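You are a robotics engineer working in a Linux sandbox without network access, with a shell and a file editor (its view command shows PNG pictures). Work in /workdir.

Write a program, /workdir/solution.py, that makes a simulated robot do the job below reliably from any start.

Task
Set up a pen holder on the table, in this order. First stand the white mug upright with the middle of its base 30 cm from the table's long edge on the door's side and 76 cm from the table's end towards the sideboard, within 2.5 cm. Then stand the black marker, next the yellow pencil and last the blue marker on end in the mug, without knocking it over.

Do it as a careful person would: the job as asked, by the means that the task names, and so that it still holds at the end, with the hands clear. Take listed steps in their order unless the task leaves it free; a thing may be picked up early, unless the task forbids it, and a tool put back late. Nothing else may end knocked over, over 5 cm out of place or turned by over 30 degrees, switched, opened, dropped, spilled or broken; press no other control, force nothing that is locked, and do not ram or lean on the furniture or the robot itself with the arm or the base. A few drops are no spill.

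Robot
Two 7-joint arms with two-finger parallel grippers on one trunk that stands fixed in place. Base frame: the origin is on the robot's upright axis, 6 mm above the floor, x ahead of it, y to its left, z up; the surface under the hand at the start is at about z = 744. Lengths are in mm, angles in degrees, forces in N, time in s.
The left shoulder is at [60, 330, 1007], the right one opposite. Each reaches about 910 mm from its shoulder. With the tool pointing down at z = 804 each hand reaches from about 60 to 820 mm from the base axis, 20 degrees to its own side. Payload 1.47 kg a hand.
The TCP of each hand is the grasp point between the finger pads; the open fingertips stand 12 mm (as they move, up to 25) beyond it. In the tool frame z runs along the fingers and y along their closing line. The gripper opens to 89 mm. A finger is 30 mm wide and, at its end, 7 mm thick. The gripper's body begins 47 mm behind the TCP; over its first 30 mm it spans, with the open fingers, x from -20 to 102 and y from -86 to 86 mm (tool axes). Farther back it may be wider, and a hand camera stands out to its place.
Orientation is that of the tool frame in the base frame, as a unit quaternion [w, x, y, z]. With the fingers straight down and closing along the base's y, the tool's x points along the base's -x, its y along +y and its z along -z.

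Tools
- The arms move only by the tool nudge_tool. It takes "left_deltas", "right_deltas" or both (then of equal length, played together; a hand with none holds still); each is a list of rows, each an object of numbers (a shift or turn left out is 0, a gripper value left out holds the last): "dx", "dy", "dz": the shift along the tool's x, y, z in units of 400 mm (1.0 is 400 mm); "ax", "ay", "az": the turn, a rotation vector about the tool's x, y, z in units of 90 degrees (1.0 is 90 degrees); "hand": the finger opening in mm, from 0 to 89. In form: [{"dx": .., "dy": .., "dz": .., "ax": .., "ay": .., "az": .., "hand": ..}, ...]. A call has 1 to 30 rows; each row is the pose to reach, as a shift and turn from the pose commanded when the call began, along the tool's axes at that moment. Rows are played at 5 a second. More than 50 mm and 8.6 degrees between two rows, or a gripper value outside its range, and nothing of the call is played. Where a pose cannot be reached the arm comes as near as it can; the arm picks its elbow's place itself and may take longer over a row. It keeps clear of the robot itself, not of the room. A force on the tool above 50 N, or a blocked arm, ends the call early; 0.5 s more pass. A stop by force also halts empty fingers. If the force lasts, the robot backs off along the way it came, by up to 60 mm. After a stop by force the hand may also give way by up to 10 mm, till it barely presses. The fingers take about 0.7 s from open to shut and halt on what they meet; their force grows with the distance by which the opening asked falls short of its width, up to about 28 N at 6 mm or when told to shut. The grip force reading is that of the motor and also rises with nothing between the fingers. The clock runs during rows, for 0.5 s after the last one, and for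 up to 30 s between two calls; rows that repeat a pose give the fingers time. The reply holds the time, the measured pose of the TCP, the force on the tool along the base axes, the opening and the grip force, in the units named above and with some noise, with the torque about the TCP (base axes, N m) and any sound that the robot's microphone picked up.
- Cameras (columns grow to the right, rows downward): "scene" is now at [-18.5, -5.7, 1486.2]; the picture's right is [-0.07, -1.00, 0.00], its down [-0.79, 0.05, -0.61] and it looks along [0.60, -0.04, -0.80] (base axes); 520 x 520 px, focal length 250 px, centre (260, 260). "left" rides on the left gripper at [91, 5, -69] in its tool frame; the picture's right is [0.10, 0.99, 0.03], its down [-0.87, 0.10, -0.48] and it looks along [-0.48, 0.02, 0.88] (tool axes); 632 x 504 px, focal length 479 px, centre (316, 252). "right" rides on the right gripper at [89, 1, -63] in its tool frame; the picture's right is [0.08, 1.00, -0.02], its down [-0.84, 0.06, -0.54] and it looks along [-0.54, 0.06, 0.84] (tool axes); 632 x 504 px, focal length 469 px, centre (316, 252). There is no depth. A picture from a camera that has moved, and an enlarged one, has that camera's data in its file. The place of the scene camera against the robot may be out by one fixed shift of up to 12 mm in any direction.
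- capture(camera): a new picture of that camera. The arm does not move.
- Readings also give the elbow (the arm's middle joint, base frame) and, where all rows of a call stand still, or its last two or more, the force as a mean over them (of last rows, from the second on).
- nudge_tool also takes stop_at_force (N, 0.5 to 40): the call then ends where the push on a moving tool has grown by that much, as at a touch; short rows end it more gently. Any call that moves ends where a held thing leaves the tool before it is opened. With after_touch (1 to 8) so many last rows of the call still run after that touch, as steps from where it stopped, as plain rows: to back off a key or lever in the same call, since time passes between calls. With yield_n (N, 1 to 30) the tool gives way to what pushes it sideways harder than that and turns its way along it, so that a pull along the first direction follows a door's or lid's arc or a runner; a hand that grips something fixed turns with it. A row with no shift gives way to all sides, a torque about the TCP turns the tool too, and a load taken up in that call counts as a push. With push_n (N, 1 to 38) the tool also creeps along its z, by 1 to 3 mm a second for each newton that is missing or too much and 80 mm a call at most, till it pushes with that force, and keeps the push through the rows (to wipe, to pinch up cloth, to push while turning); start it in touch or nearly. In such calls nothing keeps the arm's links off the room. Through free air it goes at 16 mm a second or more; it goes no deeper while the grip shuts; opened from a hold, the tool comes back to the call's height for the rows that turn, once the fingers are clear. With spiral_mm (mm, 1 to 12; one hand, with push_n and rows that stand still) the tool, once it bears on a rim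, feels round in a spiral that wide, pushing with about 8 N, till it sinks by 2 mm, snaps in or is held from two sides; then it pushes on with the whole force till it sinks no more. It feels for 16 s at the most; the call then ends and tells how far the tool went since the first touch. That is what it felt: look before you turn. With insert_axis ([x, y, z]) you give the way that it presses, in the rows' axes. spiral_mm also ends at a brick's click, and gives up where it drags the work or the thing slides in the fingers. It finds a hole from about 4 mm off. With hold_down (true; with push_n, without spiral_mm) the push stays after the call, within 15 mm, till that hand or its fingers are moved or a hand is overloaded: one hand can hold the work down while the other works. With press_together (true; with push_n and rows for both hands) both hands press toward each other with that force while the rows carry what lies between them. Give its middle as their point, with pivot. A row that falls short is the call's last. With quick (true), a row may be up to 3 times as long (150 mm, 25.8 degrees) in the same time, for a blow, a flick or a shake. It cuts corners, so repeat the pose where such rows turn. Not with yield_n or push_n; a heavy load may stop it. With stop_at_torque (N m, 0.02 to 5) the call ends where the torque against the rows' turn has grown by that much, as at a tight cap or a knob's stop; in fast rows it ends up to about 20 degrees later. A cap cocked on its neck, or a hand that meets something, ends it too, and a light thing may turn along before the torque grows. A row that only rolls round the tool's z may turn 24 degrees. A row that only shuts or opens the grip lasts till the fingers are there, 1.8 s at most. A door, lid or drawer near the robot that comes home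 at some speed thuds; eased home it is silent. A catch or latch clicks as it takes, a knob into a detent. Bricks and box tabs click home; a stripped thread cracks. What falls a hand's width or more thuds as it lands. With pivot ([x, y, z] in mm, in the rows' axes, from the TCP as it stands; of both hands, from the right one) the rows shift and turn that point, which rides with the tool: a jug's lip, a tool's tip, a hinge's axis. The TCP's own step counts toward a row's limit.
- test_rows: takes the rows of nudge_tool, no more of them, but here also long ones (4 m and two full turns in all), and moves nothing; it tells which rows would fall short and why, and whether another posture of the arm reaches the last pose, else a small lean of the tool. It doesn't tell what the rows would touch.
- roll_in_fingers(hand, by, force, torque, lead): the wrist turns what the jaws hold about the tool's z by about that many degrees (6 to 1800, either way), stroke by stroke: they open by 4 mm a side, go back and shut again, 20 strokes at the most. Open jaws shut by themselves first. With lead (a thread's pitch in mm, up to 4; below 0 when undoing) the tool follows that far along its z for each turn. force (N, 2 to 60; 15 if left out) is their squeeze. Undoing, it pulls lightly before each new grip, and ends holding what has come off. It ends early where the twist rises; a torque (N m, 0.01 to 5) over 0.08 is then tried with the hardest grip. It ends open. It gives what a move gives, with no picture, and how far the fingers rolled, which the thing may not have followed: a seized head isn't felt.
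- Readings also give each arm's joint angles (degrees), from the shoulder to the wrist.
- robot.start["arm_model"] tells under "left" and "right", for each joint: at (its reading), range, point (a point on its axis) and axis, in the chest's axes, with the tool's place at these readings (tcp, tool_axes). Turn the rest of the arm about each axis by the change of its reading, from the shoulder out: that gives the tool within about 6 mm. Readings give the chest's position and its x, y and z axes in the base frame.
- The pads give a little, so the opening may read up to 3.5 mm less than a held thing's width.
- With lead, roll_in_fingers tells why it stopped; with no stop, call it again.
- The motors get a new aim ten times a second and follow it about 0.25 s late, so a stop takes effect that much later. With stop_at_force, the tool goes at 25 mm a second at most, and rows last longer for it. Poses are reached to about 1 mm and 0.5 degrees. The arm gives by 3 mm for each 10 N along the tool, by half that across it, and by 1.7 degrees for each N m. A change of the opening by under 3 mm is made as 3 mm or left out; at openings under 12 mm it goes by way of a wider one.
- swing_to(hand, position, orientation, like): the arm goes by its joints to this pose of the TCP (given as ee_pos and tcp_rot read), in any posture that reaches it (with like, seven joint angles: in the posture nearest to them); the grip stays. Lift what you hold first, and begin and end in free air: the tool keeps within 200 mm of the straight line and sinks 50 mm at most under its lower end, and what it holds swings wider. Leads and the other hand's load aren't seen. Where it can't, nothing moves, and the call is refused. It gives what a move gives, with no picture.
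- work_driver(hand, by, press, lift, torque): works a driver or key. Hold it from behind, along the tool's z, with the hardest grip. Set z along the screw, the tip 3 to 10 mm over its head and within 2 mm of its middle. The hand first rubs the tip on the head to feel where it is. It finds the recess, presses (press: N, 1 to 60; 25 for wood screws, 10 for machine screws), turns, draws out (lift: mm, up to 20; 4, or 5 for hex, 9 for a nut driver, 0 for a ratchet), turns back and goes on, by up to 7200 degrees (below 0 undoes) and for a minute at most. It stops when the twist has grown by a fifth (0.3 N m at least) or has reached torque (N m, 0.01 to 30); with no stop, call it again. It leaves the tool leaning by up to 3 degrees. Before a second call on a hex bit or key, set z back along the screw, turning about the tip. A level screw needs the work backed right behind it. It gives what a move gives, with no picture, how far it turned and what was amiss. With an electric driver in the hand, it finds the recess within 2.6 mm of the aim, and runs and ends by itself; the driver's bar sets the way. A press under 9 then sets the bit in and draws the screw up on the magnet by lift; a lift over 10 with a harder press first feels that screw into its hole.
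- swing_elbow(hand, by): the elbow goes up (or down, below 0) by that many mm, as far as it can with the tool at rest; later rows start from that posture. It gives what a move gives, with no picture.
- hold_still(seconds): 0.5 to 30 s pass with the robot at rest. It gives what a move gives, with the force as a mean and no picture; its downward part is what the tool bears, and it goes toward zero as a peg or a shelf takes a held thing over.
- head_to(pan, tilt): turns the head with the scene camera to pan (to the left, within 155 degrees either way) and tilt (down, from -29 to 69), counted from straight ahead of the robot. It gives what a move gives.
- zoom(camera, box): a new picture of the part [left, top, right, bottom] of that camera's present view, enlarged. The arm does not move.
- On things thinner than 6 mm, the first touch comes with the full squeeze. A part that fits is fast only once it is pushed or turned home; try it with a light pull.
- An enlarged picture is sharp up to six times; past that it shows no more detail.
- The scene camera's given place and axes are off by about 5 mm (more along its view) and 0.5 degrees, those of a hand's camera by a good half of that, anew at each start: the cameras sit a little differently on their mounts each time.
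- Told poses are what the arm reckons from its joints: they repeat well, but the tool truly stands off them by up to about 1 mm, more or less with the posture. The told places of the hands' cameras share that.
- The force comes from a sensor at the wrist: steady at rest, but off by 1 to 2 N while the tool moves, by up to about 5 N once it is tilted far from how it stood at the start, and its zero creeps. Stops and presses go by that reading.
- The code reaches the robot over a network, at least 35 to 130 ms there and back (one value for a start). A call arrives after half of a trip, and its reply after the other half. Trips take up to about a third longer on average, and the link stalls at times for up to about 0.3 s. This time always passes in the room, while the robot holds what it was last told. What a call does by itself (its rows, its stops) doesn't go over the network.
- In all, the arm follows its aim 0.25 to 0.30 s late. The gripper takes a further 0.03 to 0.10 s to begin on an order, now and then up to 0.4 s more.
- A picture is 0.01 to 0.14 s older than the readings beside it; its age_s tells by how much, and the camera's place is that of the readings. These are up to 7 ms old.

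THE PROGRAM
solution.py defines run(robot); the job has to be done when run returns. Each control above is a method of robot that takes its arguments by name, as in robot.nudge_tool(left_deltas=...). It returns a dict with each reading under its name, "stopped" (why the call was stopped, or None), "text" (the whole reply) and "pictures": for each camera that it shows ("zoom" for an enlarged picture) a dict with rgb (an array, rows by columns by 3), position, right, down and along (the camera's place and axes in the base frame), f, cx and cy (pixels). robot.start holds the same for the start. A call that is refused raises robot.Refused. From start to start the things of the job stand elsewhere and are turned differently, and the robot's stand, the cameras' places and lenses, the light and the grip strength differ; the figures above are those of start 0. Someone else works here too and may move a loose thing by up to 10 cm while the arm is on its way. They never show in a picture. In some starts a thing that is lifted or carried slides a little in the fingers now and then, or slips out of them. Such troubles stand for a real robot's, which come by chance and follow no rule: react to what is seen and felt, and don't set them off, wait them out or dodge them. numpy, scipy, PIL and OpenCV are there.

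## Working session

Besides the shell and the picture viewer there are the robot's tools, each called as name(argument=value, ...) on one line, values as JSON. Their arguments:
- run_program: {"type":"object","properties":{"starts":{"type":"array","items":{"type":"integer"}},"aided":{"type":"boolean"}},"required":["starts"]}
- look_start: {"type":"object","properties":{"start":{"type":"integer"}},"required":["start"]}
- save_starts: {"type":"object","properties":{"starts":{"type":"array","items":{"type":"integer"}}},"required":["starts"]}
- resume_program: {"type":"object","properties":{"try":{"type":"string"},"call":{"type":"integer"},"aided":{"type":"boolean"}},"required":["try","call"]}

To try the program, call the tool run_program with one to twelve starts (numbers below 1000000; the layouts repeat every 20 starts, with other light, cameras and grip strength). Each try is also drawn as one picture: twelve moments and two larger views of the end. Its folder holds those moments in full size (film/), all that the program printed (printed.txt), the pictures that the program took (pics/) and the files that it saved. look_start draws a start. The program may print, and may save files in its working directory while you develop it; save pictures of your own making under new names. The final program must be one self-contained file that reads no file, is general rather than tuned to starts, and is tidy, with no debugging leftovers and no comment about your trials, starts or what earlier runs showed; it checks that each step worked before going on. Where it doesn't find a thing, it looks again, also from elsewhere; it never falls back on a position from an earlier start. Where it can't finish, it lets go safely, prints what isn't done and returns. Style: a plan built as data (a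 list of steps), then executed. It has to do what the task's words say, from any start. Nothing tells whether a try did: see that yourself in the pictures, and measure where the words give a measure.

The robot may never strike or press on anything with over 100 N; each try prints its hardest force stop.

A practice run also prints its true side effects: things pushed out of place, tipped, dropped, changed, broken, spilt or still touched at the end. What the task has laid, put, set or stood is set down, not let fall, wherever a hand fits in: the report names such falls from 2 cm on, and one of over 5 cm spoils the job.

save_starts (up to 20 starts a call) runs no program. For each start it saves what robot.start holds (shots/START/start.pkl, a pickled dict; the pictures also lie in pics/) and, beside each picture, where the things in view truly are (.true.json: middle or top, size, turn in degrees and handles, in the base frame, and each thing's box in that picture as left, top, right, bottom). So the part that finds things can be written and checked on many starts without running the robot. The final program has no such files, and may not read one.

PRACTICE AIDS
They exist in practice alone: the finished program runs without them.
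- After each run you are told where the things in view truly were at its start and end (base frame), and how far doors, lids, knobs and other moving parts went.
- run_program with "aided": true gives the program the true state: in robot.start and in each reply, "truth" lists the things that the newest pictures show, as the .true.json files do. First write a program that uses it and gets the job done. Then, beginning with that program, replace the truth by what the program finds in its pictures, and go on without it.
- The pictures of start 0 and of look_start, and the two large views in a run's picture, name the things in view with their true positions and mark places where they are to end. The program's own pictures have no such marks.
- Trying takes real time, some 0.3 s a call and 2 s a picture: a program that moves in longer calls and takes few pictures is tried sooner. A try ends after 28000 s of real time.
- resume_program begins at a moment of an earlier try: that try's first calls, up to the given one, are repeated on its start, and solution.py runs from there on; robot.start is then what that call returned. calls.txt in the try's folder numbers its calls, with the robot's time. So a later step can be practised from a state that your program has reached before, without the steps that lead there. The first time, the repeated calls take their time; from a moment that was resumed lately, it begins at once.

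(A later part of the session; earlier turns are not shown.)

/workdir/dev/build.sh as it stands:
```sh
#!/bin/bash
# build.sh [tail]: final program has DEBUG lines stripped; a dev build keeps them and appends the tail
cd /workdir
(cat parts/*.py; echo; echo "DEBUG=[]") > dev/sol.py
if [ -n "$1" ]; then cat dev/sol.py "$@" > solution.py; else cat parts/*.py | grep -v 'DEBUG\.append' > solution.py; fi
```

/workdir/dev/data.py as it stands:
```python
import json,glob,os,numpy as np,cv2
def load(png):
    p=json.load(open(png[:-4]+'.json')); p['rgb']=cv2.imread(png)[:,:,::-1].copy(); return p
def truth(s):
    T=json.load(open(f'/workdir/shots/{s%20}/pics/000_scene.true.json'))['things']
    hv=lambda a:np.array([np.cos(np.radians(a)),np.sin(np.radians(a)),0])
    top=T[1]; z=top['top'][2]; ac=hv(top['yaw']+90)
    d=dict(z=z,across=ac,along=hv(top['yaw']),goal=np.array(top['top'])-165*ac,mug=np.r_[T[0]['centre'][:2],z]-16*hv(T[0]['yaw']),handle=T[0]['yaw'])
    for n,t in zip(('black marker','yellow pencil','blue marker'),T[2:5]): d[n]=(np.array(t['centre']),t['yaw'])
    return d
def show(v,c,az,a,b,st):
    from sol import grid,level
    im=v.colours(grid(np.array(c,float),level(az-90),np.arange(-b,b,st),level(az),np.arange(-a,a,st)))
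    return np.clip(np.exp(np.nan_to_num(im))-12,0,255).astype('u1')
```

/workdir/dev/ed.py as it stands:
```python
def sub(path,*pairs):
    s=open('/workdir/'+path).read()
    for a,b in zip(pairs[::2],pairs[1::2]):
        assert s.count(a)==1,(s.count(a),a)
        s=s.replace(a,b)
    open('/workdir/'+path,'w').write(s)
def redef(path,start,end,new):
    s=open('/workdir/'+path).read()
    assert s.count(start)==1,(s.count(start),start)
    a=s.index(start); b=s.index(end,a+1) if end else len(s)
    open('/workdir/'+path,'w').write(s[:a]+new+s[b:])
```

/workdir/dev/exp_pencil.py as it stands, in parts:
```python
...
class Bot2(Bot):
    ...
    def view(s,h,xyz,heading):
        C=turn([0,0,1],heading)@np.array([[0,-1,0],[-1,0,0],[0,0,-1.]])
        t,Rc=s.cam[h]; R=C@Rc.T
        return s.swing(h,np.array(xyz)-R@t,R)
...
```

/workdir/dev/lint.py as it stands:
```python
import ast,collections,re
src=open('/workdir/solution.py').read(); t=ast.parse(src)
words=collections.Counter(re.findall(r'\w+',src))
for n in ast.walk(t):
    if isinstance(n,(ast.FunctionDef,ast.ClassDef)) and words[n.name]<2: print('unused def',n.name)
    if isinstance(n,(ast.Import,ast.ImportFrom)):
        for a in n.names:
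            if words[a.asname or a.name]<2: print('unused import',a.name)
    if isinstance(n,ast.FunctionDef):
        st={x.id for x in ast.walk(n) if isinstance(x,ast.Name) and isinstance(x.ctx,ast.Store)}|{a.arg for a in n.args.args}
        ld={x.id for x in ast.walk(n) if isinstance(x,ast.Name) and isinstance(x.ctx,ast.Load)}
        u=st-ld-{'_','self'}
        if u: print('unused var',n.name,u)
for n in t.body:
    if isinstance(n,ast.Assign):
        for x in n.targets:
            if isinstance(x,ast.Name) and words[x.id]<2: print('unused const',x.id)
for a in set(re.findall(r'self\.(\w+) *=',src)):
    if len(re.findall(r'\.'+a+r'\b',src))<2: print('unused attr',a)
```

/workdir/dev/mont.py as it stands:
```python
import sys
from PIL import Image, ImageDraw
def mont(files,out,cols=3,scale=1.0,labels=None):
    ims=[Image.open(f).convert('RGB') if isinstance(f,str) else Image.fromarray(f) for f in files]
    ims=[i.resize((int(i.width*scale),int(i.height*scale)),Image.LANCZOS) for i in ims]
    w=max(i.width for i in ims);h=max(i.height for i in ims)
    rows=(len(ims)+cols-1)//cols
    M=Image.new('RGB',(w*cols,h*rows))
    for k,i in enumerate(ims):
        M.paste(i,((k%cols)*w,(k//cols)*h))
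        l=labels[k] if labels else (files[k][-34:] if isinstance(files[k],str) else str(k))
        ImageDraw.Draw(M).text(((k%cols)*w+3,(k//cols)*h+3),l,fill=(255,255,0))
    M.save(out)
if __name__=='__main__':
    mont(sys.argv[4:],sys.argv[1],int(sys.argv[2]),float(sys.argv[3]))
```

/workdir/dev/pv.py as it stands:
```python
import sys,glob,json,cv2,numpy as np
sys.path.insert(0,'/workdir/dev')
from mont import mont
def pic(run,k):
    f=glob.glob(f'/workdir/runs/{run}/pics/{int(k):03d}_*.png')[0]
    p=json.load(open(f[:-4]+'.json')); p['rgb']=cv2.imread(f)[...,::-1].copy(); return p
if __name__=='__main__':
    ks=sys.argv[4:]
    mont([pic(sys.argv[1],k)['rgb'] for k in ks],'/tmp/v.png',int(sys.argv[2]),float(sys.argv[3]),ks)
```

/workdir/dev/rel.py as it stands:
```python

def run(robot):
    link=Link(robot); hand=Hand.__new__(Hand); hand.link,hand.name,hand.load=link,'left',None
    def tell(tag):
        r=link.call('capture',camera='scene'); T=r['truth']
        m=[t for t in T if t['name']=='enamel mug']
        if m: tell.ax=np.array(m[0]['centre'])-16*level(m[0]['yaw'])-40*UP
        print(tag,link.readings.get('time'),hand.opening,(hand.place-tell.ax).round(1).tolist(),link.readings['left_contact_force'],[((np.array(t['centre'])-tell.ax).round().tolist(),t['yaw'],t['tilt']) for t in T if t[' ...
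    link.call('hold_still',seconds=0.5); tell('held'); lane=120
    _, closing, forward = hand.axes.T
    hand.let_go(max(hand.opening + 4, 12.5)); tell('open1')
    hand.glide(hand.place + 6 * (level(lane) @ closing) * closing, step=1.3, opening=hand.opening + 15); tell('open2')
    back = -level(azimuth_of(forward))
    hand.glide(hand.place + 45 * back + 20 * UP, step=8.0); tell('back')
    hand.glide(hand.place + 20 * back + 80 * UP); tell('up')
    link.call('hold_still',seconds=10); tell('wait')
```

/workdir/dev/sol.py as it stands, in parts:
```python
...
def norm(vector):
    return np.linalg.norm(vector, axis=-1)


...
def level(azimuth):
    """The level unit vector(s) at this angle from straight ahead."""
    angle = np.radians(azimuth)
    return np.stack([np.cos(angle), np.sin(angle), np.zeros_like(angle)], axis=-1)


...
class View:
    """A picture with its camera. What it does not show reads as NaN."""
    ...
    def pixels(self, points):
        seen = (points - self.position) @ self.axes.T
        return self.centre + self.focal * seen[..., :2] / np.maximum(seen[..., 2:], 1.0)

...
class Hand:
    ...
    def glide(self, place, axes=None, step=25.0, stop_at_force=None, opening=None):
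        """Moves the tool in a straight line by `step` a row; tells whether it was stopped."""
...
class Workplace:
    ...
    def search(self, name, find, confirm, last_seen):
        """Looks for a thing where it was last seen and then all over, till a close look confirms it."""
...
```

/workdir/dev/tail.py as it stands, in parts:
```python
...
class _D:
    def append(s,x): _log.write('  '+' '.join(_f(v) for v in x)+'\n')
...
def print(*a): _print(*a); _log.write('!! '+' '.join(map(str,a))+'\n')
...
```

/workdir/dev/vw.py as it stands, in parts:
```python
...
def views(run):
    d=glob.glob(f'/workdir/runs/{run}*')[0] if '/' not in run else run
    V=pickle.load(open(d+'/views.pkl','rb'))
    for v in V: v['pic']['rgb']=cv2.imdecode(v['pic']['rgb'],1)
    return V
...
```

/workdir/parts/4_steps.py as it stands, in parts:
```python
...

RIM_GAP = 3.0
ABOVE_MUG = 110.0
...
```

```bash
cd /workdir && python - <<'E'
import sys; sys.path.insert(0,'dev')
from ed import sub
sub('dev/rel.py',"    _, closing, forward","    hand.glide(hand.place+2.5*level(lane),step=1); tell('shift')\n    _, closing, forward")
E
dev/build.sh dev/rel.py
cat > dev/t25.py <<'E'
# held pose at the floor and settled pose, from the aided logs
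import sys,glob,pickle,re,numpy as np
hv=lambda a:np.array([np.cos(np.radians(a)),np.sin(np.radians(a)),0])
rows=[]
for d in sorted(glob.glob('/workdir/runs/01[357]_*')):
    V=pickle.load(open(d+'/views.pkl','rb')); L=open(d+'/log.txt').read().split('\n')
    def pens(v):
        m=[t for t in v['truth'] if t['name']=='enamel mug'][0]; ax=np.array(m['centre'])-16*hv(m['yaw'])-[0,0,40]
        return [(t['name'][0],np.array(t['centre'])-ax,t['tilt']) for t in v['truth'] if t is not m and t['centre'][2]>ax[2]+30]
    for i,l in enumerate(L):
        if l.startswith('  insert'): ins=l.split()[1:3]
        if l.startswith('  heldfit'): a=float(l.split('[[')[1].split(',')[0])
        if l.startswith('  floor'):
            try:
                lane=float(ins[1].split('/')[0]); z=re.search(r'zoom view(\d+)',' '.join(L[i:i+4])); 
                if not z: continue
                k2=int(re.search(r'inmug view\d+ view(\d+)','\n'.join(L[i:])).group(1))
                h,s=(max(pens(V[k]),key=lambda p:p[1]@hv(lane)) for k in (int(z.group(1)),k2))
                rows.append((h[0],ins[0],lane,a,round(h[1]@hv(lane),1),abs(h[2]-90),round(np.hypot(*s[1][:2]),1),abs(s[2]-90)))
            except Exception as e: pass
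for n in 'mp':
    print(n,' '.join(f'{r[4]:.0f},{r[5]}>{r[6]:.0f},{r[7]}' for r in sorted(rows,key=lambda r:r[4]) if r[0]==n))
print([(r[1],r[2],r[3],r[5]) for r in rows if r[2] in(120,240)])
E
python dev/t25.py
```

```text
m 22,14>26,19 22,11>26,14 22,8>27,13 24,10>27,13 24,3>28,7 24,8>28,11 25,10>28,14 25,1>28,0 25,10>27,12 25,8>28,10 25,8>28,11 25,8>27,9 25,6>28,7 25,7>27,9 25,10>28,14 25,8>28,11 26,9>28,11 26,5>27,6 26,4>29,9 26,10>27,12 26,3>29,7 26,10>28,11 26,4>29,5 26,8>28,10 26,3>29,4 26,2>28,4 27,1>31,2 27,9>29,11 27,7>29,8 28,6>28,6 28,0>28,0 28,1>30,0 28,3>30,4 28,0>28,0 28,6>28,9 28,1>30,1 28,2>29,3 28,1>30,0 29,10>29,10 29,3>14,38 29,1>30,1 30,0>30,0 30,0>31,0
p 29,2>22,44 30,4>28,11 31,1>35,1 31,0>35,0 31,1>34,1 31,0>33,0 32,1>35,1 32,4>24,24 32,1>35,1 32,0>35,0 32,3>35,3 32,0>35,0 32,0>35,0 32,1>34,1 32,0>34,0 33,1>34,1 33,6>35,7 33,0>33,0 33,6>25,33 33,4>34,5 34,0>35,0 34,3>34,0 34,0>34,0
[('-90', 120.0, 1.0, 9), ('-90', 120.0, -2.4, 7), ('60', 120.0, 1.1, 3), ('60', 120.0, 1.7, 3), ('90', 240.0, 1.8, 10), ('90', 240.0, 2.0, 10), ('-90', 120.0, 0.2, 8), ('-90', 120.0, -0.2, 4), ('-90', 120.0, 1.0, 8), ('90', 240.0, -2.5, 11), ('90', 240.0, -0.6, 10), ('90', 240.0, -2.3, 10), ('-90', 120.0, 1.6, 7), ('90', 240.0, -3.9, 10), ('90', 240.0, 0.6, 8), ('90', 240.0, -1.1, 10), ('90', 240.0, 0.3, 8), ('-90', 120.0, 0.3, 8), ('90', 240.0, 2.5, 8)]
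```

resume_program(try="018_start48", call=244, aided=true)

```text
start 48: the program ran to its end; ended at 424 s after 14 calls; force stops 0; side effects: none; picture: runs/021_start48/film.png
truly, at the start (base frame, mm): enamel mug middle [537.0, -170.0, 798.0], turned 22.0 degrees; table top top [827.0, 131.0, 758.0], turned -83.0 degrees; marker pen middle [609.0, 228.0, 767.0], turned 18.0 degrees; pencil middle [451.0, 486.0, 762.0], turned 167.0 degrees; marker pen middle [514.0, 40.0, 767.0], turned 98.0 degrees
truly, at the end (base frame, mm): enamel mug middle [680.0, 116.0, 798.0], turned 18.0 degrees; marker pen middle [695.0, 108.0, 829.0], turned -179.0 degrees; pencil middle [630.0, 111.0, 848.0], turned 179.0 degrees; marker pen middle [651.0, 136.0, 828.0], turned 107.0 degrees; pliers middle [680.0, 445.0, 766.0], turned 6.0 degrees; dial middle [717.0, -67.0, 806.0], turned to 0.0 degrees (shut 0.0, open 355.0); kitchen timer middle [717.0, -67.0, 775.0], turned -57.0 degrees; sliver of can middle [913.0, 357.0, 759.0], turned -163.0 degrees; coiled can strip middle [989.0, 151.0, 781.0], turned -29.0 degrees; sanding block middle [604.0, 549.0, 773.0], turned -85.0 degrees; red strip middle [969.0, 163.0, 783.0], turned to 1.1 degrees (shut 0.0, open -41.0); B-marked fuel tab middle [981.0, 173.0, 799.0], turned to 0.0 degrees (shut 0.0, open 100.0); red strip middle [988.0, 152.0, 805.0], turned to 0.7 degrees (shut 0.0, open -41.0); red strip middle [973.0, 160.0, 767.0], turned to 1.1 degrees (shut 0.0, open -41.0); sheet of paper middle [977.0, 147.0, 758.0], its own corners [[880.0, 294.0, 759.0], [860.0, 16.0, 759.0], [1075.0, 0.0, 759.0], [1095.0, 279.0, 758.0]], 100% lying open; red strip middle [1001.0, 145.0, 799.0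], turned to 0.3 degrees (shut 0.0, open -41.0)
truly, parts that move: dial turns from 0 (shut) to 355 (open) degrees: 0 at the start, 0 to 0 on the way, 0 at the end; red strip turns from 0 (shut) to -41 (open) degrees: 1.1 at the start, 1.1 to 1.1 on the way, 1.1 at the end; B-marked fuel tab turns from 0 (shut) to 100 (open) degrees: 0 at the start, 0 to 0 on the way, 0 at the end; red strip turns from 0 (shut) to -41 (open) degrees: 1.1 at the start, 1.1 to 1.1 on the way, 1.1 at the end; red strip turns from 0 (shut) to -41 (open) degrees: 0.7 at the start, 0.7 to 0.7 on the way, 0.7 at the end; red strip turns from 0 (shut) to -41 (open) degrees: 0.5 at the start, 0.5 to 0.5 on the way, 0.5 at the end; red strip turns from 0 (shut) to -41 (open) degrees: 0.3 at the start, 0.3 to 0.3 on the way, 0.3 at the end
held 404.4 20.0 [-13.8, 49.9, 110.6] [0.0, -3.7, -3.1] [([-12.0, 19.0, 71.0], 108.0, 102)]
shift 405.9 20.0 [-15.3, 52.1, 110.8] [-0.1, -3.7, -3.1] [([-13.0, 21.0, 71.0], 108.0, 102)]
open1 407.5 23.6 [-15.3, 52.1, 110.8] [0.0, -3.7, -3.4] [([-14.0, 25.0, 70.0], 107.0, 106)]
open2 409.0 38.8 [-18.2, 52.1, 110.8] [0.1, -3.8, -3.4] [([-14.0, 25.0, 70.0], 107.0, 106)]
back 411.4 38.8 [-20.0, 97.6, 131.0] [0.0, -3.8, -3.3] [([-14.0, 25.0, 70.0], 107.0, 106)]
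up 413.1 38.8 [-20.5, 118.1, 210.6] [0.0, -3.7, -3.5] [([-14.0, 25.0, 70.0], 107.0, 106)]
wait 423.9 38.8 [-20.4, 117.8, 210.6] [0.0, -3.8, -3.4] [([-14.0, 25.0, 70.0], 107.0, 106)]
```

```bash
cd /workdir && sed -i 's/^RIM_GAP = 3.0/RIM_GAP = 2.0/' parts/4_steps.py && dev/build.sh && python dev/lint.py; python -c "import solution; print('ok')"; awk 'length>110{print FNR": "length}' solution.py; md5sum solution.py
```

```text
ok
37b0eee8685f3c384786e2660c25fca6  solution.py
```

run_program(starts=[43,50,51,52,53,54,55,56,57,58,59], aided=false)

```text
start 43: the program ran to its end; ended at 361 s after 212 calls; force stops 0; side effects: none; picture: runs/022_start43/film.png
truly, at the start (base frame, mm): enamel mug middle [415.0, -98.0, 796.0], turned -8.0 degrees; table top top [814.0, -24.0, 756.0], turned -92.0 degrees; marker pen middle [615.0, 155.0, 766.0], turned 1.0 degrees; pencil middle [479.0, 220.0, 760.0], turned 166.0 degrees; marker pen middle [516.0, 40.0, 766.0], turned -45.0 degrees; sanding block middle [637.0, 438.0, 771.0], turned -43.0 degrees; pliers middle [736.0, 282.0, 764.0], turned -18.0 degrees
truly, at the end (base frame, mm): enamel mug middle [665.0, -21.0, 796.0], turned -8.0 degrees; marker pen middle [676.0, -21.0, 828.0], turned 178.0 degrees; pencil middle [614.0, -20.0, 846.0], turned 179.0 degrees; marker pen middle [634.0, -43.0, 828.0], turned 59.0 degrees; ruler middle [464.0, -514.0, 758.0], turned -92.0 degrees; lid middle [673.0, -721.0, 966.0], turned -82.0 degrees; safety goggles middle [648.0, 638.0, 796.0], turned -75.0 degrees
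truly, parts that move: lighter trigger slides from 0 (shut) to 8 (open) mm: -0 at the start, -0 to -0 on the way, -0 at the end; lighter gas slide slides from 0 (shut) to 12 (open) mm: 0.1 at the start, 0.1 to 0.1 on the way, 0.1 at the end; kitchen scale tare button slides from 0 (shut) to 2 (open) mm: -0 at the start, -0 to -0 on the way, -0 at the end; dial turns from 0 (shut) to 355 (open) degrees: 0 at the start, 0 to 0 on the way, 0 at the end; red strip turns from 0 (shut) to -41 (open) degrees: -0.2 at the start, -0.2 to -0.2 on the way, -0.2 at the end; red strip turns from 0 (shut) to -41 (open) degrees: -0.2 at the start, -0.2 to -0.2 on the way, -0.2 at the end; red strip turns from 0 (shut) to -41 (open) degrees: -0.2 at the start, -0.2 to -0.2 on the way, -0.2 at the end; red strip turns from 0 (shut) to -41 (open) degrees: -0.2 at the start, -0.2 to -0.2 on the way, -0.2 at the end
The pen holder is set up.

start 50: the program ran to its end; ended at 394 s after 255 calls; force stops 0; side effects: none; picture: runs/022_start50/film.png
truly, at the start (base frame, mm): enamel mug middle [612.0, -185.0, 793.0], turned -13.0 degrees; table top top [868.0, 129.0, 754.0], turned -84.0 degrees; marker pen middle [530.0, 190.0, 763.0], turned 138.0 degrees; pencil middle [505.0, 343.0, 757.0], turned -41.0 degrees; marker pen middle [578.0, 70.0, 763.0], turned 36.0 degrees
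truly, at the end (base frame, mm): enamel mug middle [718.0, 104.0, 793.0], turned -24.0 degrees; marker pen middle [731.0, 109.0, 825.0], turned 2.0 degrees; pencil middle [684.0, 99.0, 821.0], turned 30.0 degrees; marker pen middle [707.0, 138.0, 825.0], turned -90.0 degrees; ruler middle [538.0, -450.0, 755.0], turned -89.0 degrees
truly, parts that move: dial turns from 0 (shut) to 355 (open) degrees: 0 at the start, 0 to 0 on the way, 0 at the end; lighter trigger slides from 0 (shut) to 8 (open) mm: -0 at the start, -0 to -0 on the way, -0 at the end; lighter gas slide slides from 0 (shut) to 12 (open) mm: 0.1 at the start, 0.1 to 0.1 on the way, 0.1 at the end; B-marked fuel tab turns from 0 (shut) to 100 (open) degrees: 0 at the start, 0 to 0 on the way, 0 at the end; red strip turns from 0 (shut) to -41 (open) degrees: -0.2 at the start, -0.2 to -0.2 on the way, -0.2 at the end; red strip turns from 0 (shut) to -41 (open) degrees: 0.2 at the start, 0.2 to 0.2 on the way, 0.2 at the end; red strip turns from 0 (shut) to -41 (open) degrees: -0.2 at the start, -0.2 to -0.2 on the way, -0.2 at the end; red strip turns from 0 (shut) to -41 (open) degrees: -0.2 at the start, -0.2 to -0.2 on the way, -0.2 at the end
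Setback: the mug is no longer where it was seen.
Setback: the yellow pencil has slipped out of the fingers.
The pen holder is set up.

start 51: the program ran to its end; ended at 345 s after 215 calls; force stops 0; side effects: none; picture: runs/022_start51/film.png
truly, at the start (base frame, mm): enamel mug middle [430.0, -326.0, 787.0], turned 11.0 degrees; table top top [806.0, -128.0, 747.0], turned -97.0 degrees; marker pen middle [472.0, 52.0, 756.0], turned -95.0 degrees; pencil middle [502.0, 208.0, 751.0], turned -24.0 degrees; marker pen middle [487.0, -131.0, 756.0], turned 102.0 degrees; lighter gas slide middle [594.0, -447.0, 770.0], slid to 0.1 (shut 0.0, open 12.0); long gas lighter middle [570.0, -465.0, 758.0], turned -111.0 degrees; lighter trigger middle [576.0, -446.0, 757.0], slid to -0.0 (shut 0.0, open 8.0); dial middle [737.0, -307.0, 795.0], turned to 0.0 degrees (shut 0.0, open 355.0)
truly, at the end (base frame, mm): enamel mug middle [655.0, -103.0, 787.0], turned 14.0 degrees; marker pen middle [669.0, -107.0, 819.0], turned 2.0 degrees; pencil middle [605.0, -106.0, 837.0], turned 0.0 degrees; marker pen middle [625.0, -82.0, 819.0], turned 120.0 degrees; ruler middle [405.0, -636.0, 749.0], turned -74.0 degrees; lid middle [605.0, -809.0, 957.0], turned -87.0 degrees; snuffer cup middle [587.0, -706.0, 794.0], turned -97.0 degrees; water bottle middle [605.0, -809.0, 854.0], turned -87.0 degrees; lighter trigger middle [576.0, -446.0, 757.0], slid to -0.0 (shut 0.0, open 8.0)
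truly, parts that move: lighter gas slide slides from 0 (shut) to 12 (open) mm: 0.1 at the start, 0.1 to 0.1 on the way, 0.1 at the end; lighter trigger slides from 0 (shut) to 8 (open) mm: -0 at the start, -0 to -0 on the way, -0 at the end; dial turns from 0 (shut) to 355 (open) degrees: 0 at the start, 0 to 0 on the way, 0 at the end; kitchen scale tare button slides from 0 (shut) to 2 (open) mm: -0 at the start, -0 to -0 on the way, -0 at the end; red strip turns from 0 (shut) to -41 (open) degrees: -0.2 at the start, -0.2 to -0.2 on the way, -0.2 at the end; red strip turns from 0 (shut) to -41 (open) degrees: -0.3 at the start, -0.3 to -0.3 on the way, -0.3 at the end; red strip turns from 0 (shut) to -41 (open) degrees: 0.2 at the start, 0.2 to 0.2 on the way, 0.2 at the end; red strip turns from 0 (shut) to -41 (open) degrees: -0.2 at the start, -0.2 to -0.2 on the way, -0.2 at the end
The pen holder is set up.

start 52: the program ran to its end; ended at 394 s after 263 calls; force stops 0; side effects: none; picture: runs/022_start52/film.png
truly, at the start (base frame, mm): enamel mug middle [686.0, -159.0, 786.0], turned -12.0 degrees; table top top [871.0, 39.0, 746.0], turned -90.0 degrees; marker pen middle [511.0, 387.0, 755.0], turned 21.0 degrees; pencil middle [497.0, 232.0, 750.0], turned -35.0 degrees; marker pen middle [452.0, -53.0, 755.0], turned -90.0 degrees; lid middle [746.0, -660.0, 956.0], turned -80.0 degrees; water bottle middle [746.0, -660.0, 853.0], turned -80.0 degrees; snuffer cup middle [717.0, -560.0, 790.0], turned -90.0 degrees; ruler middle [550.0, -416.0, 748.0], turned -105.0 degrees
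truly, at the end (base frame, mm): enamel mug middle [722.0, 37.0, 786.0], turned -15.0 degrees; table top top [871.0, 39.0, 746.0], turned -90.0 degrees; marker pen middle [732.0, 57.0, 816.0], turned -118.0 degrees; pencil middle [673.0, 40.0, 836.0], turned -15.0 degrees; marker pen middle [698.0, 67.0, 818.0], turned -69.0 degrees; ruler middle [550.0, -416.0, 748.0], turned -105.0 degrees
truly, parts that move: dial turns from 0 (shut) to 355 (open) degrees: 0 at the start, 0 to 0 on the way, 0 at the end; lighter trigger slides from 0 (shut) to 8 (open) mm: -0 at the start, -0 to -0 on the way, -0 at the end; lighter gas slide slides from 0 (shut) to 12 (open) mm: 0.1 at the start, 0.1 to 0.1 on the way, 0.1 at the end; red strip turns from 0 (shut) to -41 (open) degrees: -0.2 at the start, -0.2 to -0.2 on the way, -0.2 at the end; red strip turns from 0 (shut) to -41 (open) degrees: -0.2 at the start, -0.2 to -0.2 on the way, -0.2 at the end; red strip turns from 0 (shut) to -41 (open) degrees: -0.2 at the start, -0.2 to -0.2 on the way, -0.2 at the end; B-marked fuel tab turns from 0 (shut) to 100 (open) degrees: 0 at the start, 0 to 0 on the way, 0 at the end; red strip turns from 0 (shut) to -41 (open) degrees: -0.3 at the start, -0.3 to -0.3 on the way, -0.3 at the end
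Setback: the black marker has slipped out of the fingers.
Setback: the yellow pencil has slipped out of the fingers.
The pen holder is set up.

start 53: the program ran to its end; ended at 338 s after 213 calls; force stops 0; side effects: none; picture: runs/022_start53/film.png
truly, at the start (base frame, mm): enamel mug middle [482.0, -287.0, 783.0], turned 22.0 degrees; table top top [787.0, 36.0, 743.0], turned -84.0 degrees; marker pen middle [491.0, 204.0, 752.0], turned 163.0 degrees; pencil middle [363.0, 377.0, 747.0], turned -117.0 degrees; marker pen middle [611.0, -170.0, 752.0], turned -50.0 degrees; dial middle [696.0, -129.0, 791.0], turned to 0.0 degrees (shut 0.0, open 355.0); kitchen timer middle [696.0, -129.0, 760.0], turned -39.0 degrees; long gas lighter middle [639.0, -402.0, 754.0], turned -100.0 degrees; lighter gas slide middle [659.0, -379.0, 766.0], slid to 0.1 (shut 0.0, open 12.0); lighter trigger middle [641.0, -382.0, 753.0], slid to -0.0 (shut 0.0, open 8.0)
truly, at the end (base frame, mm): enamel mug middle [640.0, 25.0, 783.0], turned 17.0 degrees; marker pen middle [655.0, 19.0, 814.0], turned 2.0 degrees; pencil middle [590.0, 19.0, 832.0], turned 179.0 degrees; marker pen middle [611.0, -4.0, 815.0], turned 58.0 degrees; ruler middle [487.0, -559.0, 745.0], turned -103.0 degrees; safety goggles middle [572.0, 657.0, 782.0], turned -69.0 degrees; sanding block middle [568.0, 494.0, 758.0], turned -18.0 degrees
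truly, parts that move: dial turns from 0 (shut) to 355 (open) degrees: 0 at the start, 0 to 0 on the way, 0 at the end; lighter gas slide slides from 0 (shut) to 12 (open) mm: 0.1 at the start, 0.1 to 0.1 on the way, 0.1 at the end; lighter trigger slides from 0 (shut) to 8 (open) mm: -0 at the start, -0 to -0 on the way, -0 at the end; red strip turns from 0 (shut) to -41 (open) degrees: -0.3 at the start, -0.3 to -0.3 on the way, -0.3 at the end; red strip turns from 0 (shut) to -41 (open) degrees: -0.3 at the start, -0.3 to -0.3 on the way, -0.3 at the end; red strip turns from 0 (shut) to -41 (open) degrees: 0.1 at the start, 0.1 to 0.1 on the way, 0.1 at the end; red strip turns from 0 (shut) to -41 (open) degrees: -0.2 at the start, -0.2 to -0.2 on the way, -0.2 at the end; red strip turns from 0 (shut) to -41 (open) degrees: 0.2 at the start, 0.2 to 0.2 on the way, 0.2 at the end
The pen holder is set up.

start 54: the program ran to its end; ended at 327 s after 214 calls; force stops 0; side effects: none; picture: runs/022_start54/film.png
truly, at the start (base frame, mm): enamel mug middle [558.0, -280.0, 793.0], turned 9.0 degrees; table top top [868.0, -19.0, 753.0], turned -89.0 degrees; marker pen middle [778.0, 145.0, 762.0], turned 36.0 degrees; pencil middle [513.0, 149.0, 756.0], turned -95.0 degrees; marker pen middle [449.0, -237.0, 762.0], turned 105.0 degrees
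truly, at the end (base frame, mm): enamel mug middle [721.0, -19.0, 793.0], turned 4.0 degrees; marker pen middle [735.0, -20.0, 824.0], turned -178.0 degrees; pencil middle [670.0, -22.0, 842.0], turned 176.0 degrees; marker pen middle [691.0, 4.0, 824.0], turned 120.0 degrees; ruler middle [570.0, -537.0, 754.0], turned -67.0 degrees
truly, parts that move: dial turns from 0 (shut) to 355 (open) degrees: 0 at the start, 0 to 0 on the way, 0 at the end; lighter trigger slides from 0 (shut) to 8 (open) mm: -0 at the start, -0 to -0 on the way, -0 at the end; lighter gas slide slides from 0 (shut) to 12 (open) mm: 0.1 at the start, 0.1 to 0.1 on the way, 0.1 at the end; red strip turns from 0 (shut) to -41 (open) degrees: 0 at the start, 0 to 0 on the way, 0 at the end; red strip turns from 0 (shut) to -41 (open) degrees: 0 at the start, 0 to 0 on the way, 0 at the end; red strip turns from 0 (shut) to -40 (open) degrees: 0 at the start, 0 to 0 on the way, 0 at the end; red strip turns from 0 (shut) to -40 (open) degrees: 0 at the start, 0 to 0 on the way, 0 at the end; red strip turns from 0 (shut) to -41 (open) degrees: 1.1 at the start, 1.1 to 1.1 on the way, 1.1 at the end
The pen holder is set up.

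start 55: the program ran to its end; ended at 343 s after 213 calls; force stops 0; side effects: none; picture: runs/022_start55/film.png
truly, at the start (base frame, mm): enamel mug middle [474.0, -317.0, 784.0], turned -10.0 degrees; table top top [828.0, -72.0, 744.0], turned -96.0 degrees; marker pen middle [518.0, 275.0, 753.0], turned 77.0 degrees; pencil middle [707.0, 64.0, 748.0], turned -3.0 degrees; marker pen middle [427.0, 59.0, 753.0], turned 80.0 degrees; lighter gas slide middle [593.0, -442.0, 767.0], slid to 0.1 (shut 0.0, open 12.0); long gas lighter middle [571.0, -465.0, 755.0], turned -102.0 degrees; lighter trigger middle [574.0, -445.0, 754.0], slid to -0.0 (shut 0.0, open 8.0); ruler middle [445.0, -537.0, 746.0], turned -96.0 degrees; dial middle [756.0, -228.0, 792.0], turned to 0.0 degrees (shut 0.0, open 355.0); kitchen timer middle [756.0, -228.0, 761.0], turned -145.0 degrees
truly, at the end (base frame, mm): enamel mug middle [680.0, -56.0, 784.0], turned -10.0 degrees; marker pen middle [692.0, -55.0, 816.0], turned 178.0 degrees; marker pen middle [650.0, -78.0, 816.0], turned 59.0 degrees; ruler middle [445.0, -537.0, 746.0], turned -96.0 degrees; lid middle [640.0, -757.0, 954.0], turned -86.0 degrees; snuffer cup middle [620.0, -655.0, 791.0], turned -96.0 degrees; lighter trigger middle [574.0, -445.0, 754.0], slid to -0.0 (shut 0.0, open 8.0)
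truly, parts that move: lighter gas slide slides from 0 (shut) to 12 (open) mm: 0.1 at the start, 0.1 to 0.1 on the way, 0.1 at the end; lighter trigger slides from 0 (shut) to 8 (open) mm: -0 at the start, -0 to -0 on the way, -0 at the end; dial turns from 0 (shut) to 355 (open) degrees: 0 at the start, 0 to 0 on the way, 0 at the end; red strip turns from 0 (shut) to -41 (open) degrees: -0.3 at the start, -0.3 to -0.3 on the way, -0.3 at the end; red strip turns from 0 (shut) to -41 (open) degrees: -0.2 at the start, -0.2 to -0.2 on the way, -0.2 at the end; red strip turns from 0 (shut) to -41 (open) degrees: -0.2 at the start, -0.2 to -0.2 on the way, -0.2 at the end; red strip turns from 0 (shut) to -41 (open) degrees: -0.2 at the start, -0.2 to -0.2 on the way, -0.2 at the end; red strip turns from 0 (shut) to -41 (open) degrees: 0.2 at the start, 0.2 to 0.2 on the way, 0.2 at the end
The pen holder is set up.

start 56: the program ran to its end; ended at 425 s after 263 calls; force stops 0; side effects: none; picture: runs/022_start56/film.png
truly, at the start (base frame, mm): enamel mug middle [442.0, -286.0, 782.0], turned -18.0 degrees; table top top [831.0, -47.0, 742.0], turned -93.0 degrees; marker pen middle [742.0, 89.0, 751.0], turned -102.0 degrees; pencil middle [444.0, 351.0, 746.0], turned 49.0 degrees; marker pen middle [521.0, -62.0, 751.0], turned 74.0 degrees; lighter trigger middle [587.0, -435.0, 752.0], slid to -0.0 (shut 0.0, open 8.0); long gas lighter middle [579.0, -454.0, 752.0], turned -117.0 degrees; lighter gas slide middle [606.0, -437.0, 765.0], slid to 0.1 (shut 0.0, open 12.0); ruler middle [454.0, -527.0, 743.0], turned -119.0 degrees
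truly, at the end (base frame, mm): enamel mug middle [684.0, -53.0, 782.0], turned -49.0 degrees; marker pen middle [703.0, -44.0, 813.0], turned 169.0 degrees; pencil middle [683.0, -20.0, 809.0], turned -105.0 degrees; marker pen middle [644.0, -42.0, 813.0], turned -180.0 degrees; ruler middle [454.0, -527.0, 743.0], turned -119.0 degrees; lid middle [673.0, -739.0, 952.0], turned -83.0 degrees
truly, parts that move: lighter trigger slides from 0 (shut) to 8 (open) mm: -0 at the start, -0 to -0 on the way, -0 at the end; lighter gas slide slides from 0 (shut) to 12 (open) mm: 0.1 at the start, 0.1 to 0.1 on the way, 0.1 at the end; dial turns from 0 (shut) to 355 (open) degrees: 0 at the start, 0 to 0 on the way, 0 at the end; red strip turns from 0 (shut) to -41 (open) degrees: -0.2 at the start, -0.2 to -0.2 on the way, -0.2 at the end; red strip turns from 0 (shut) to -41 (open) degrees: -0.2 at the start, -0.2 to -0.2 on the way, -0.2 at the end; red strip turns from 0 (shut) to -41 (open) degrees: -0.2 at the start, -0.2 to -0.2 on the way, -0.2 at the end; red strip turns from 0 (shut) to -41 (open) degrees: -0.2 at the start, -0.2 to -0.2 on the way, -0.2 at the end; red strip turns from 0 (shut) to -41 (open) degrees: 0.2 at the start, 0.2 to 0.2 on the way, 0.2 at the end
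Setback: the yellow pencil has slipped out of the fingers.
Setback: the blue marker has slipped out of the fingers.
The pen holder is set up.

start 57: the program ran to its end; ended at 410 s after 269 calls; force stops 0; side effects: none; picture: runs/022_start57/film.png
truly, at the start (base frame, mm): enamel mug middle [386.0, -103.0, 798.0], turned 11.0 degrees; table top top [793.0, 45.0, 758.0], turned -89.0 degrees; marker pen middle [422.0, 336.0, 767.0], turned -150.0 degrees; pencil middle [386.0, 90.0, 762.0], turned -37.0 degrees; marker pen middle [598.0, -110.0, 767.0], turned 163.0 degrees; long gas lighter middle [598.0, -402.0, 769.0], turned -109.0 degrees; lighter gas slide middle [623.0, -383.0, 781.0], slid to 0.1 (shut 0.0, open 12.0); lighter trigger middle [604.0, -382.0, 768.0], slid to -0.0 (shut 0.0, open 8.0); dial middle [762.0, -122.0, 806.0], turned to 0.0 degrees (shut 0.0, open 355.0); kitchen timer middle [762.0, -122.0, 775.0], turned -56.0 degrees
truly, at the end (base frame, mm): enamel mug middle [645.0, 41.0, 798.0], turned 0.0 degrees; marker pen middle [659.0, 43.0, 830.0], turned 13.0 degrees; pencil middle [593.0, 42.0, 848.0], turned 175.0 degrees; marker pen middle [615.0, 17.0, 830.0], turned -134.0 degrees; ruler middle [466.0, -508.0, 760.0], turned -54.0 degrees; lid middle [685.0, -657.0, 968.0], turned -79.0 degrees; safety goggles middle [632.0, 683.0, 794.0], turned -74.0 degrees
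truly, parts that move: lighter gas slide slides from 0 (shut) to 12 (open) mm: 0.1 at the start, 0.1 to 0.1 on the way, 0.1 at the end; lighter trigger slides from 0 (shut) to 8 (open) mm: -0 at the start, -0 to -0 on the way, -0 at the end; dial turns from 0 (shut) to 355 (open) degrees: 0 at the start, 0 to 0 on the way, 0 at the end; red strip turns from 0 (shut) to -41 (open) degrees: -0.3 at the start, -0.3 to -0.3 on the way, -0.3 at the end; red strip turns from 0 (shut) to -41 (open) degrees: -0.2 at the start, -0.2 to -0.2 on the way, -0.2 at the end; red strip turns from 0 (shut) to -40 (open) degrees: -0 at the start, -0 to -0 on the way, -0 at the end; red strip turns from 0 (shut) to -40 (open) degrees: -0 at the start, -0 to -0 on the way, -0 at the end; B-marked fuel tab turns from 0 (shut) to 100 (open) degrees: 0 at the start, 0 to 0 on the way, 0 at the end
Setback: the black marker has slipped out of the fingers.
Setback: the black marker has slipped out of the fingers.
The pen holder is set up.

start 58: the program ran to its end; ended at 328 s after 210 calls; force stops 0; side effects: none; picture: runs/022_start58/film.png
truly, at the start (base frame, mm): enamel mug middle [545.0, -175.0, 781.0], turned 19.0 degrees; table top top [857.0, 68.0, 741.0], turned -86.0 degrees; marker pen middle [501.0, 180.0, 750.0], turned -11.0 degrees; pencil middle [644.0, 281.0, 745.0], turned 24.0 degrees; marker pen middle [472.0, 15.0, 750.0], turned -120.0 degrees
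truly, at the end (base frame, mm): enamel mug middle [708.0, 61.0, 781.0], turned 16.0 degrees; table top top [857.0, 68.0, 741.0], turned -86.0 degrees; marker pen middle [717.0, 70.0, 813.0], turned -150.0 degrees; pencil middle [659.0, 56.0, 830.0], turned 1.0 degrees; marker pen middle [682.0, 82.0, 812.0], turned -63.0 degrees; safety goggles middle [608.0, 665.0, 778.0], turned -103.0 degrees; ruler middle [544.0, -497.0, 742.0], turned -75.0 degrees
truly, parts that move: dial turns from 0 (shut) to 355 (open) degrees: 0 at the start, 0 to 0 on the way, 0 at the end; lighter trigger slides from 0 (shut) to 8 (open) mm: -0 at the start, -0 to -0 on the way, -0 at the end; lighter gas slide slides from 0 (shut) to 12 (open) mm: 0.1 at the start, 0.1 to 0.1 on the way, 0.1 at the end; red strip turns from 0 (shut) to -41 (open) degrees: -0.3 at the start, -0.3 to -0.3 on the way, -0.3 at the end; red strip turns from 0 (shut) to -41 (open) degrees: -0.2 at the start, -0.2 to -0.2 on the way, -0.2 at the end; B-marked fuel tab turns from 0 (shut) to 100 (open) degrees: 0 at the start, 0 to 0 on the way, 0 at the end; red strip turns from 0 (shut) to -41 (open) degrees: 0.1 at the start, 0.1 to 0.1 on the way, 0.1 at the end; red strip turns from 0 (shut) to -41 (open) degrees: 0.2 at the start, 0.2 to 0.2 on the way, 0.2 at the end
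The pen holder is set up.

start 59: the program ran to its end; ended at 366 s after 234 calls; force stops 0; side effects: none; picture: runs/022_start59/film.png
truly, at the start (base frame, mm): enamel mug middle [420.0, -232.0, 787.0], turned -14.0 degrees; table top top [802.0, -91.0, 747.0], turned -97.0 degrees; marker pen middle [541.0, 286.0, 756.0], turned 60.0 degrees; pencil middle [643.0, 130.0, 751.0], turned 11.0 degrees; marker pen middle [483.0, -143.0, 756.0], turned -12.0 degrees; pliers middle [746.0, 216.0, 754.0], turned -34.0 degrees
truly, at the end (base frame, mm): enamel mug middle [655.0, -78.0, 787.0], turned -18.0 degrees; table top top [802.0, -91.0, 747.0], turned -97.0 degrees; marker pen middle [639.0, -62.0, 807.0], turned -70.0 degrees; pencil middle [605.0, -76.0, 836.0], turned 0.0 degrees; marker pen middle [625.0, -99.0, 819.0], turned 52.0 degrees; ruler middle [379.0, -553.0, 748.0], turned -75.0 degrees; lid middle [602.0, -772.0, 957.0], turned -87.0 degrees; snuffer cup middle [584.0, -670.0, 795.0], turned -97.0 degrees; water bottle middle [602.0, -772.0, 853.0], turned -87.0 degrees; lighter trigger middle [557.0, -445.0, 757.0], slid to -0.0 (shut 0.0, open 8.0); lighter gas slide middle [574.0, -437.0, 770.0], slid to 0.1 (shut 0.0, open 12.0)
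truly, parts that move: lighter gas slide slides from 0 (shut) to 12 (open) mm: 0.1 at the start, 0.1 to 0.1 on the way, 0.1 at the end; lighter trigger slides from 0 (shut) to 8 (open) mm: -0 at the start, -0 to -0 on the way, -0 at the end; dial turns from 0 (shut) to 355 (open) degrees: 0 at the start, 0 to 0 on the way, 0 at the end; red strip turns from 0 (shut) to -41 (open) degrees: -0.2 at the start, -0.3 to -0.2 on the way, -0.3 at the end; red strip turns from 0 (shut) to -41 (open) degrees: -0.2 at the start, -0.2 to -0.2 on the way, -0.2 at the end; red strip turns from 0 (shut) to -41 (open) degrees: -0.3 at the start, -0.3 to -0.3 on the way, -0.3 at the end; red strip turns from 0 (shut) to -41 (open) degrees: -0.2 at the start, -0.2 to -0.2 on the way, -0.2 at the end; red strip turns from 0 (shut) to -41 (open) degrees: -0.2 at the start, -0.2 to -0.2 on the way, -0.2 at the end
Setback: the mug does not hang free.
Setback: the mug has slipped out of the fingers.
The pen holder is set up.
```

```bash
cd /workdir && cat > dev/ends.py <<'E'
import sys,glob,json,cv2,numpy as np
sys.path.insert(0,'/workdir/dev')
from pv import pic
from sol import View,level
from data import truth
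def show(prefix,M):
    tiles=[]
    for s,(x,y,z,yaw) in M.items():
        run=f'{prefix}_start{s}'; ax=np.array([x,y,z-40.])-16*level(float(yaw)); T=truth(s%20)
        print(s,'mug off by %.1f mm'%np.hypot(*(ax[:2]-np.array(T['goal'])[:2])),end='; ')
        F=sorted(glob.glob(f'/workdir/runs/{run}/pics/*.png')); k=lambda f:int(f.split('/')[-1][:3])
        top=[f for f in F if f.endswith(('left.png','right.png'))][-1]; side=[f for f in F if f.endswith('zoom.png')][-4]; pair=[]
        for f in (top,side):
            p=pic(run,k(f)); v=View(p); c=ax+[0,0,85]; r=v.focal*(95 if f is top else 115)/np.linalg.norm(v.position-c)
            im=cv2.resize(cv2.getRectSubPix(p['rgb'],(int(2*r),)*2,tuple(v.pixels(c))),(220,220),interpolation=cv2.INTER_AREA); pair.append(im)
        cv2.putText(pair[0],str(s),(3,16),0,.55,(0,255,0),2); tiles.append(np.hstack(pair))
    while len(tiles)%3: tiles.append(tiles[0]*0)
    cv2.imwrite('/tmp/v.png',np.vstack([np.hstack(tiles[i:i+3]) for i in range(0,len(tiles),3)])[...,::-1])
E
python - <<'E'
import sys; sys.path.insert(0,'/workdir/dev')
from ends import show
show('022',{43:(665,-21,796,-8),50:(718,104,793,-24),51:(655,-103,787,14),52:(722,37,786,-15),53:(640,25,783,17),54:(721,-19,793,4),55:(680,-56,784,-10),56:(684,-53,782,-49),57:(645,41,798,0),58:(708,61,781,16),59:(655,-78,787,-18)})
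E
```

```text
43 mug off by 0.5 mm; 50 mug off by 1.3 mm; 51 mug off by 2.9 mm; 52 mug off by 2.2 mm; 53 mug off by 2.4 mm; 54 mug off by 2.7 mm; 55 mug off by 1.6 mm; 56 mug off by 7.7 mm; 57 mug off by 1.5 mm; 58 mug off by 0.2 mm; 59 mug off by 2.7 mm; 
```

View /tmp/v.png

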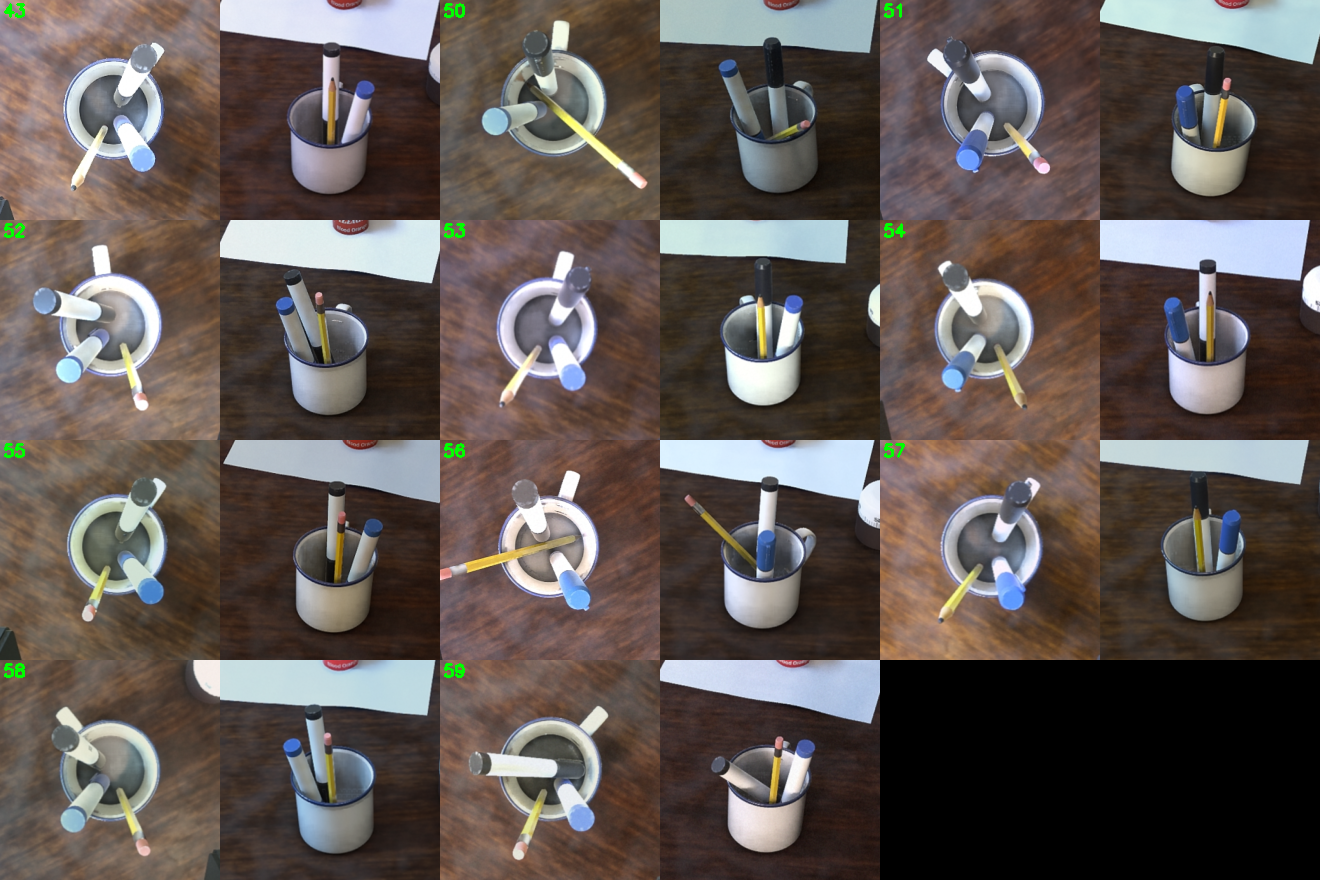

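```bash
cd /workdir && cat > dev/mugz.py <<'E'
import sys,glob,json,cv2,numpy as np
sys.path.insert(0,'/workdir/dev')
from pv import pic
rows=[]
for a in sys.argv[1:]:
    run,lo,hi=a.split(':'); F=sorted(glob.glob(f'/workdir/runs/{run}/pics/*.png')); K=[]
    for i,f in enumerate(F):
        if f.endswith('zoom.png') and F[i-1].endswith('scene.png') and not (i+1<len(F) and F[i+1].endswith('zoom.png')): K.append(int(f.split('/')[-1][:3]))
    print(run,K); T=[]
    for k in K[int(lo):int(hi) or None]:
        im=pic(run,k)['rgb']; n=im.shape[0]; im=cv2.resize(im[int(.08*n):int(.88*n),int(.15*n):int(.85*n)],(210,240),interpolation=cv2.INTER_AREA); cv2.putText(im,f'{run[-2:]}:{k}',(3,14),0,.45,(0,255,0),1); T.append(im)
    while len(T)%6: T.append(T[0]*0)
    rows+=[np.hstack(T[i:i+6]) for i in range(0,len(T),6)]
cv2.imwrite('/tmp/v.png',np.vstack(rows)[...,::-1])
E
python dev/mugz.py 022_start50:-7:-1 022_start56:-8:-2 022_start59:-9:-3 022_start52:-11:-5
```

```text
022_start50 [63, 89, 121, 148, 154, 167, 196, 224, 229, 242, 267, 272, 284]
022_start56 [65, 100, 127, 133, 147, 175, 200, 205, 218, 246, 275, 280, 293]
022_start59 [65, 97, 129, 155, 160, 174, 199, 204, 218, 244, 249, 262]
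022_start52 [66, 101, 128, 152, 158, 172, 198, 224, 229, 244, 273, 278, 293]
```

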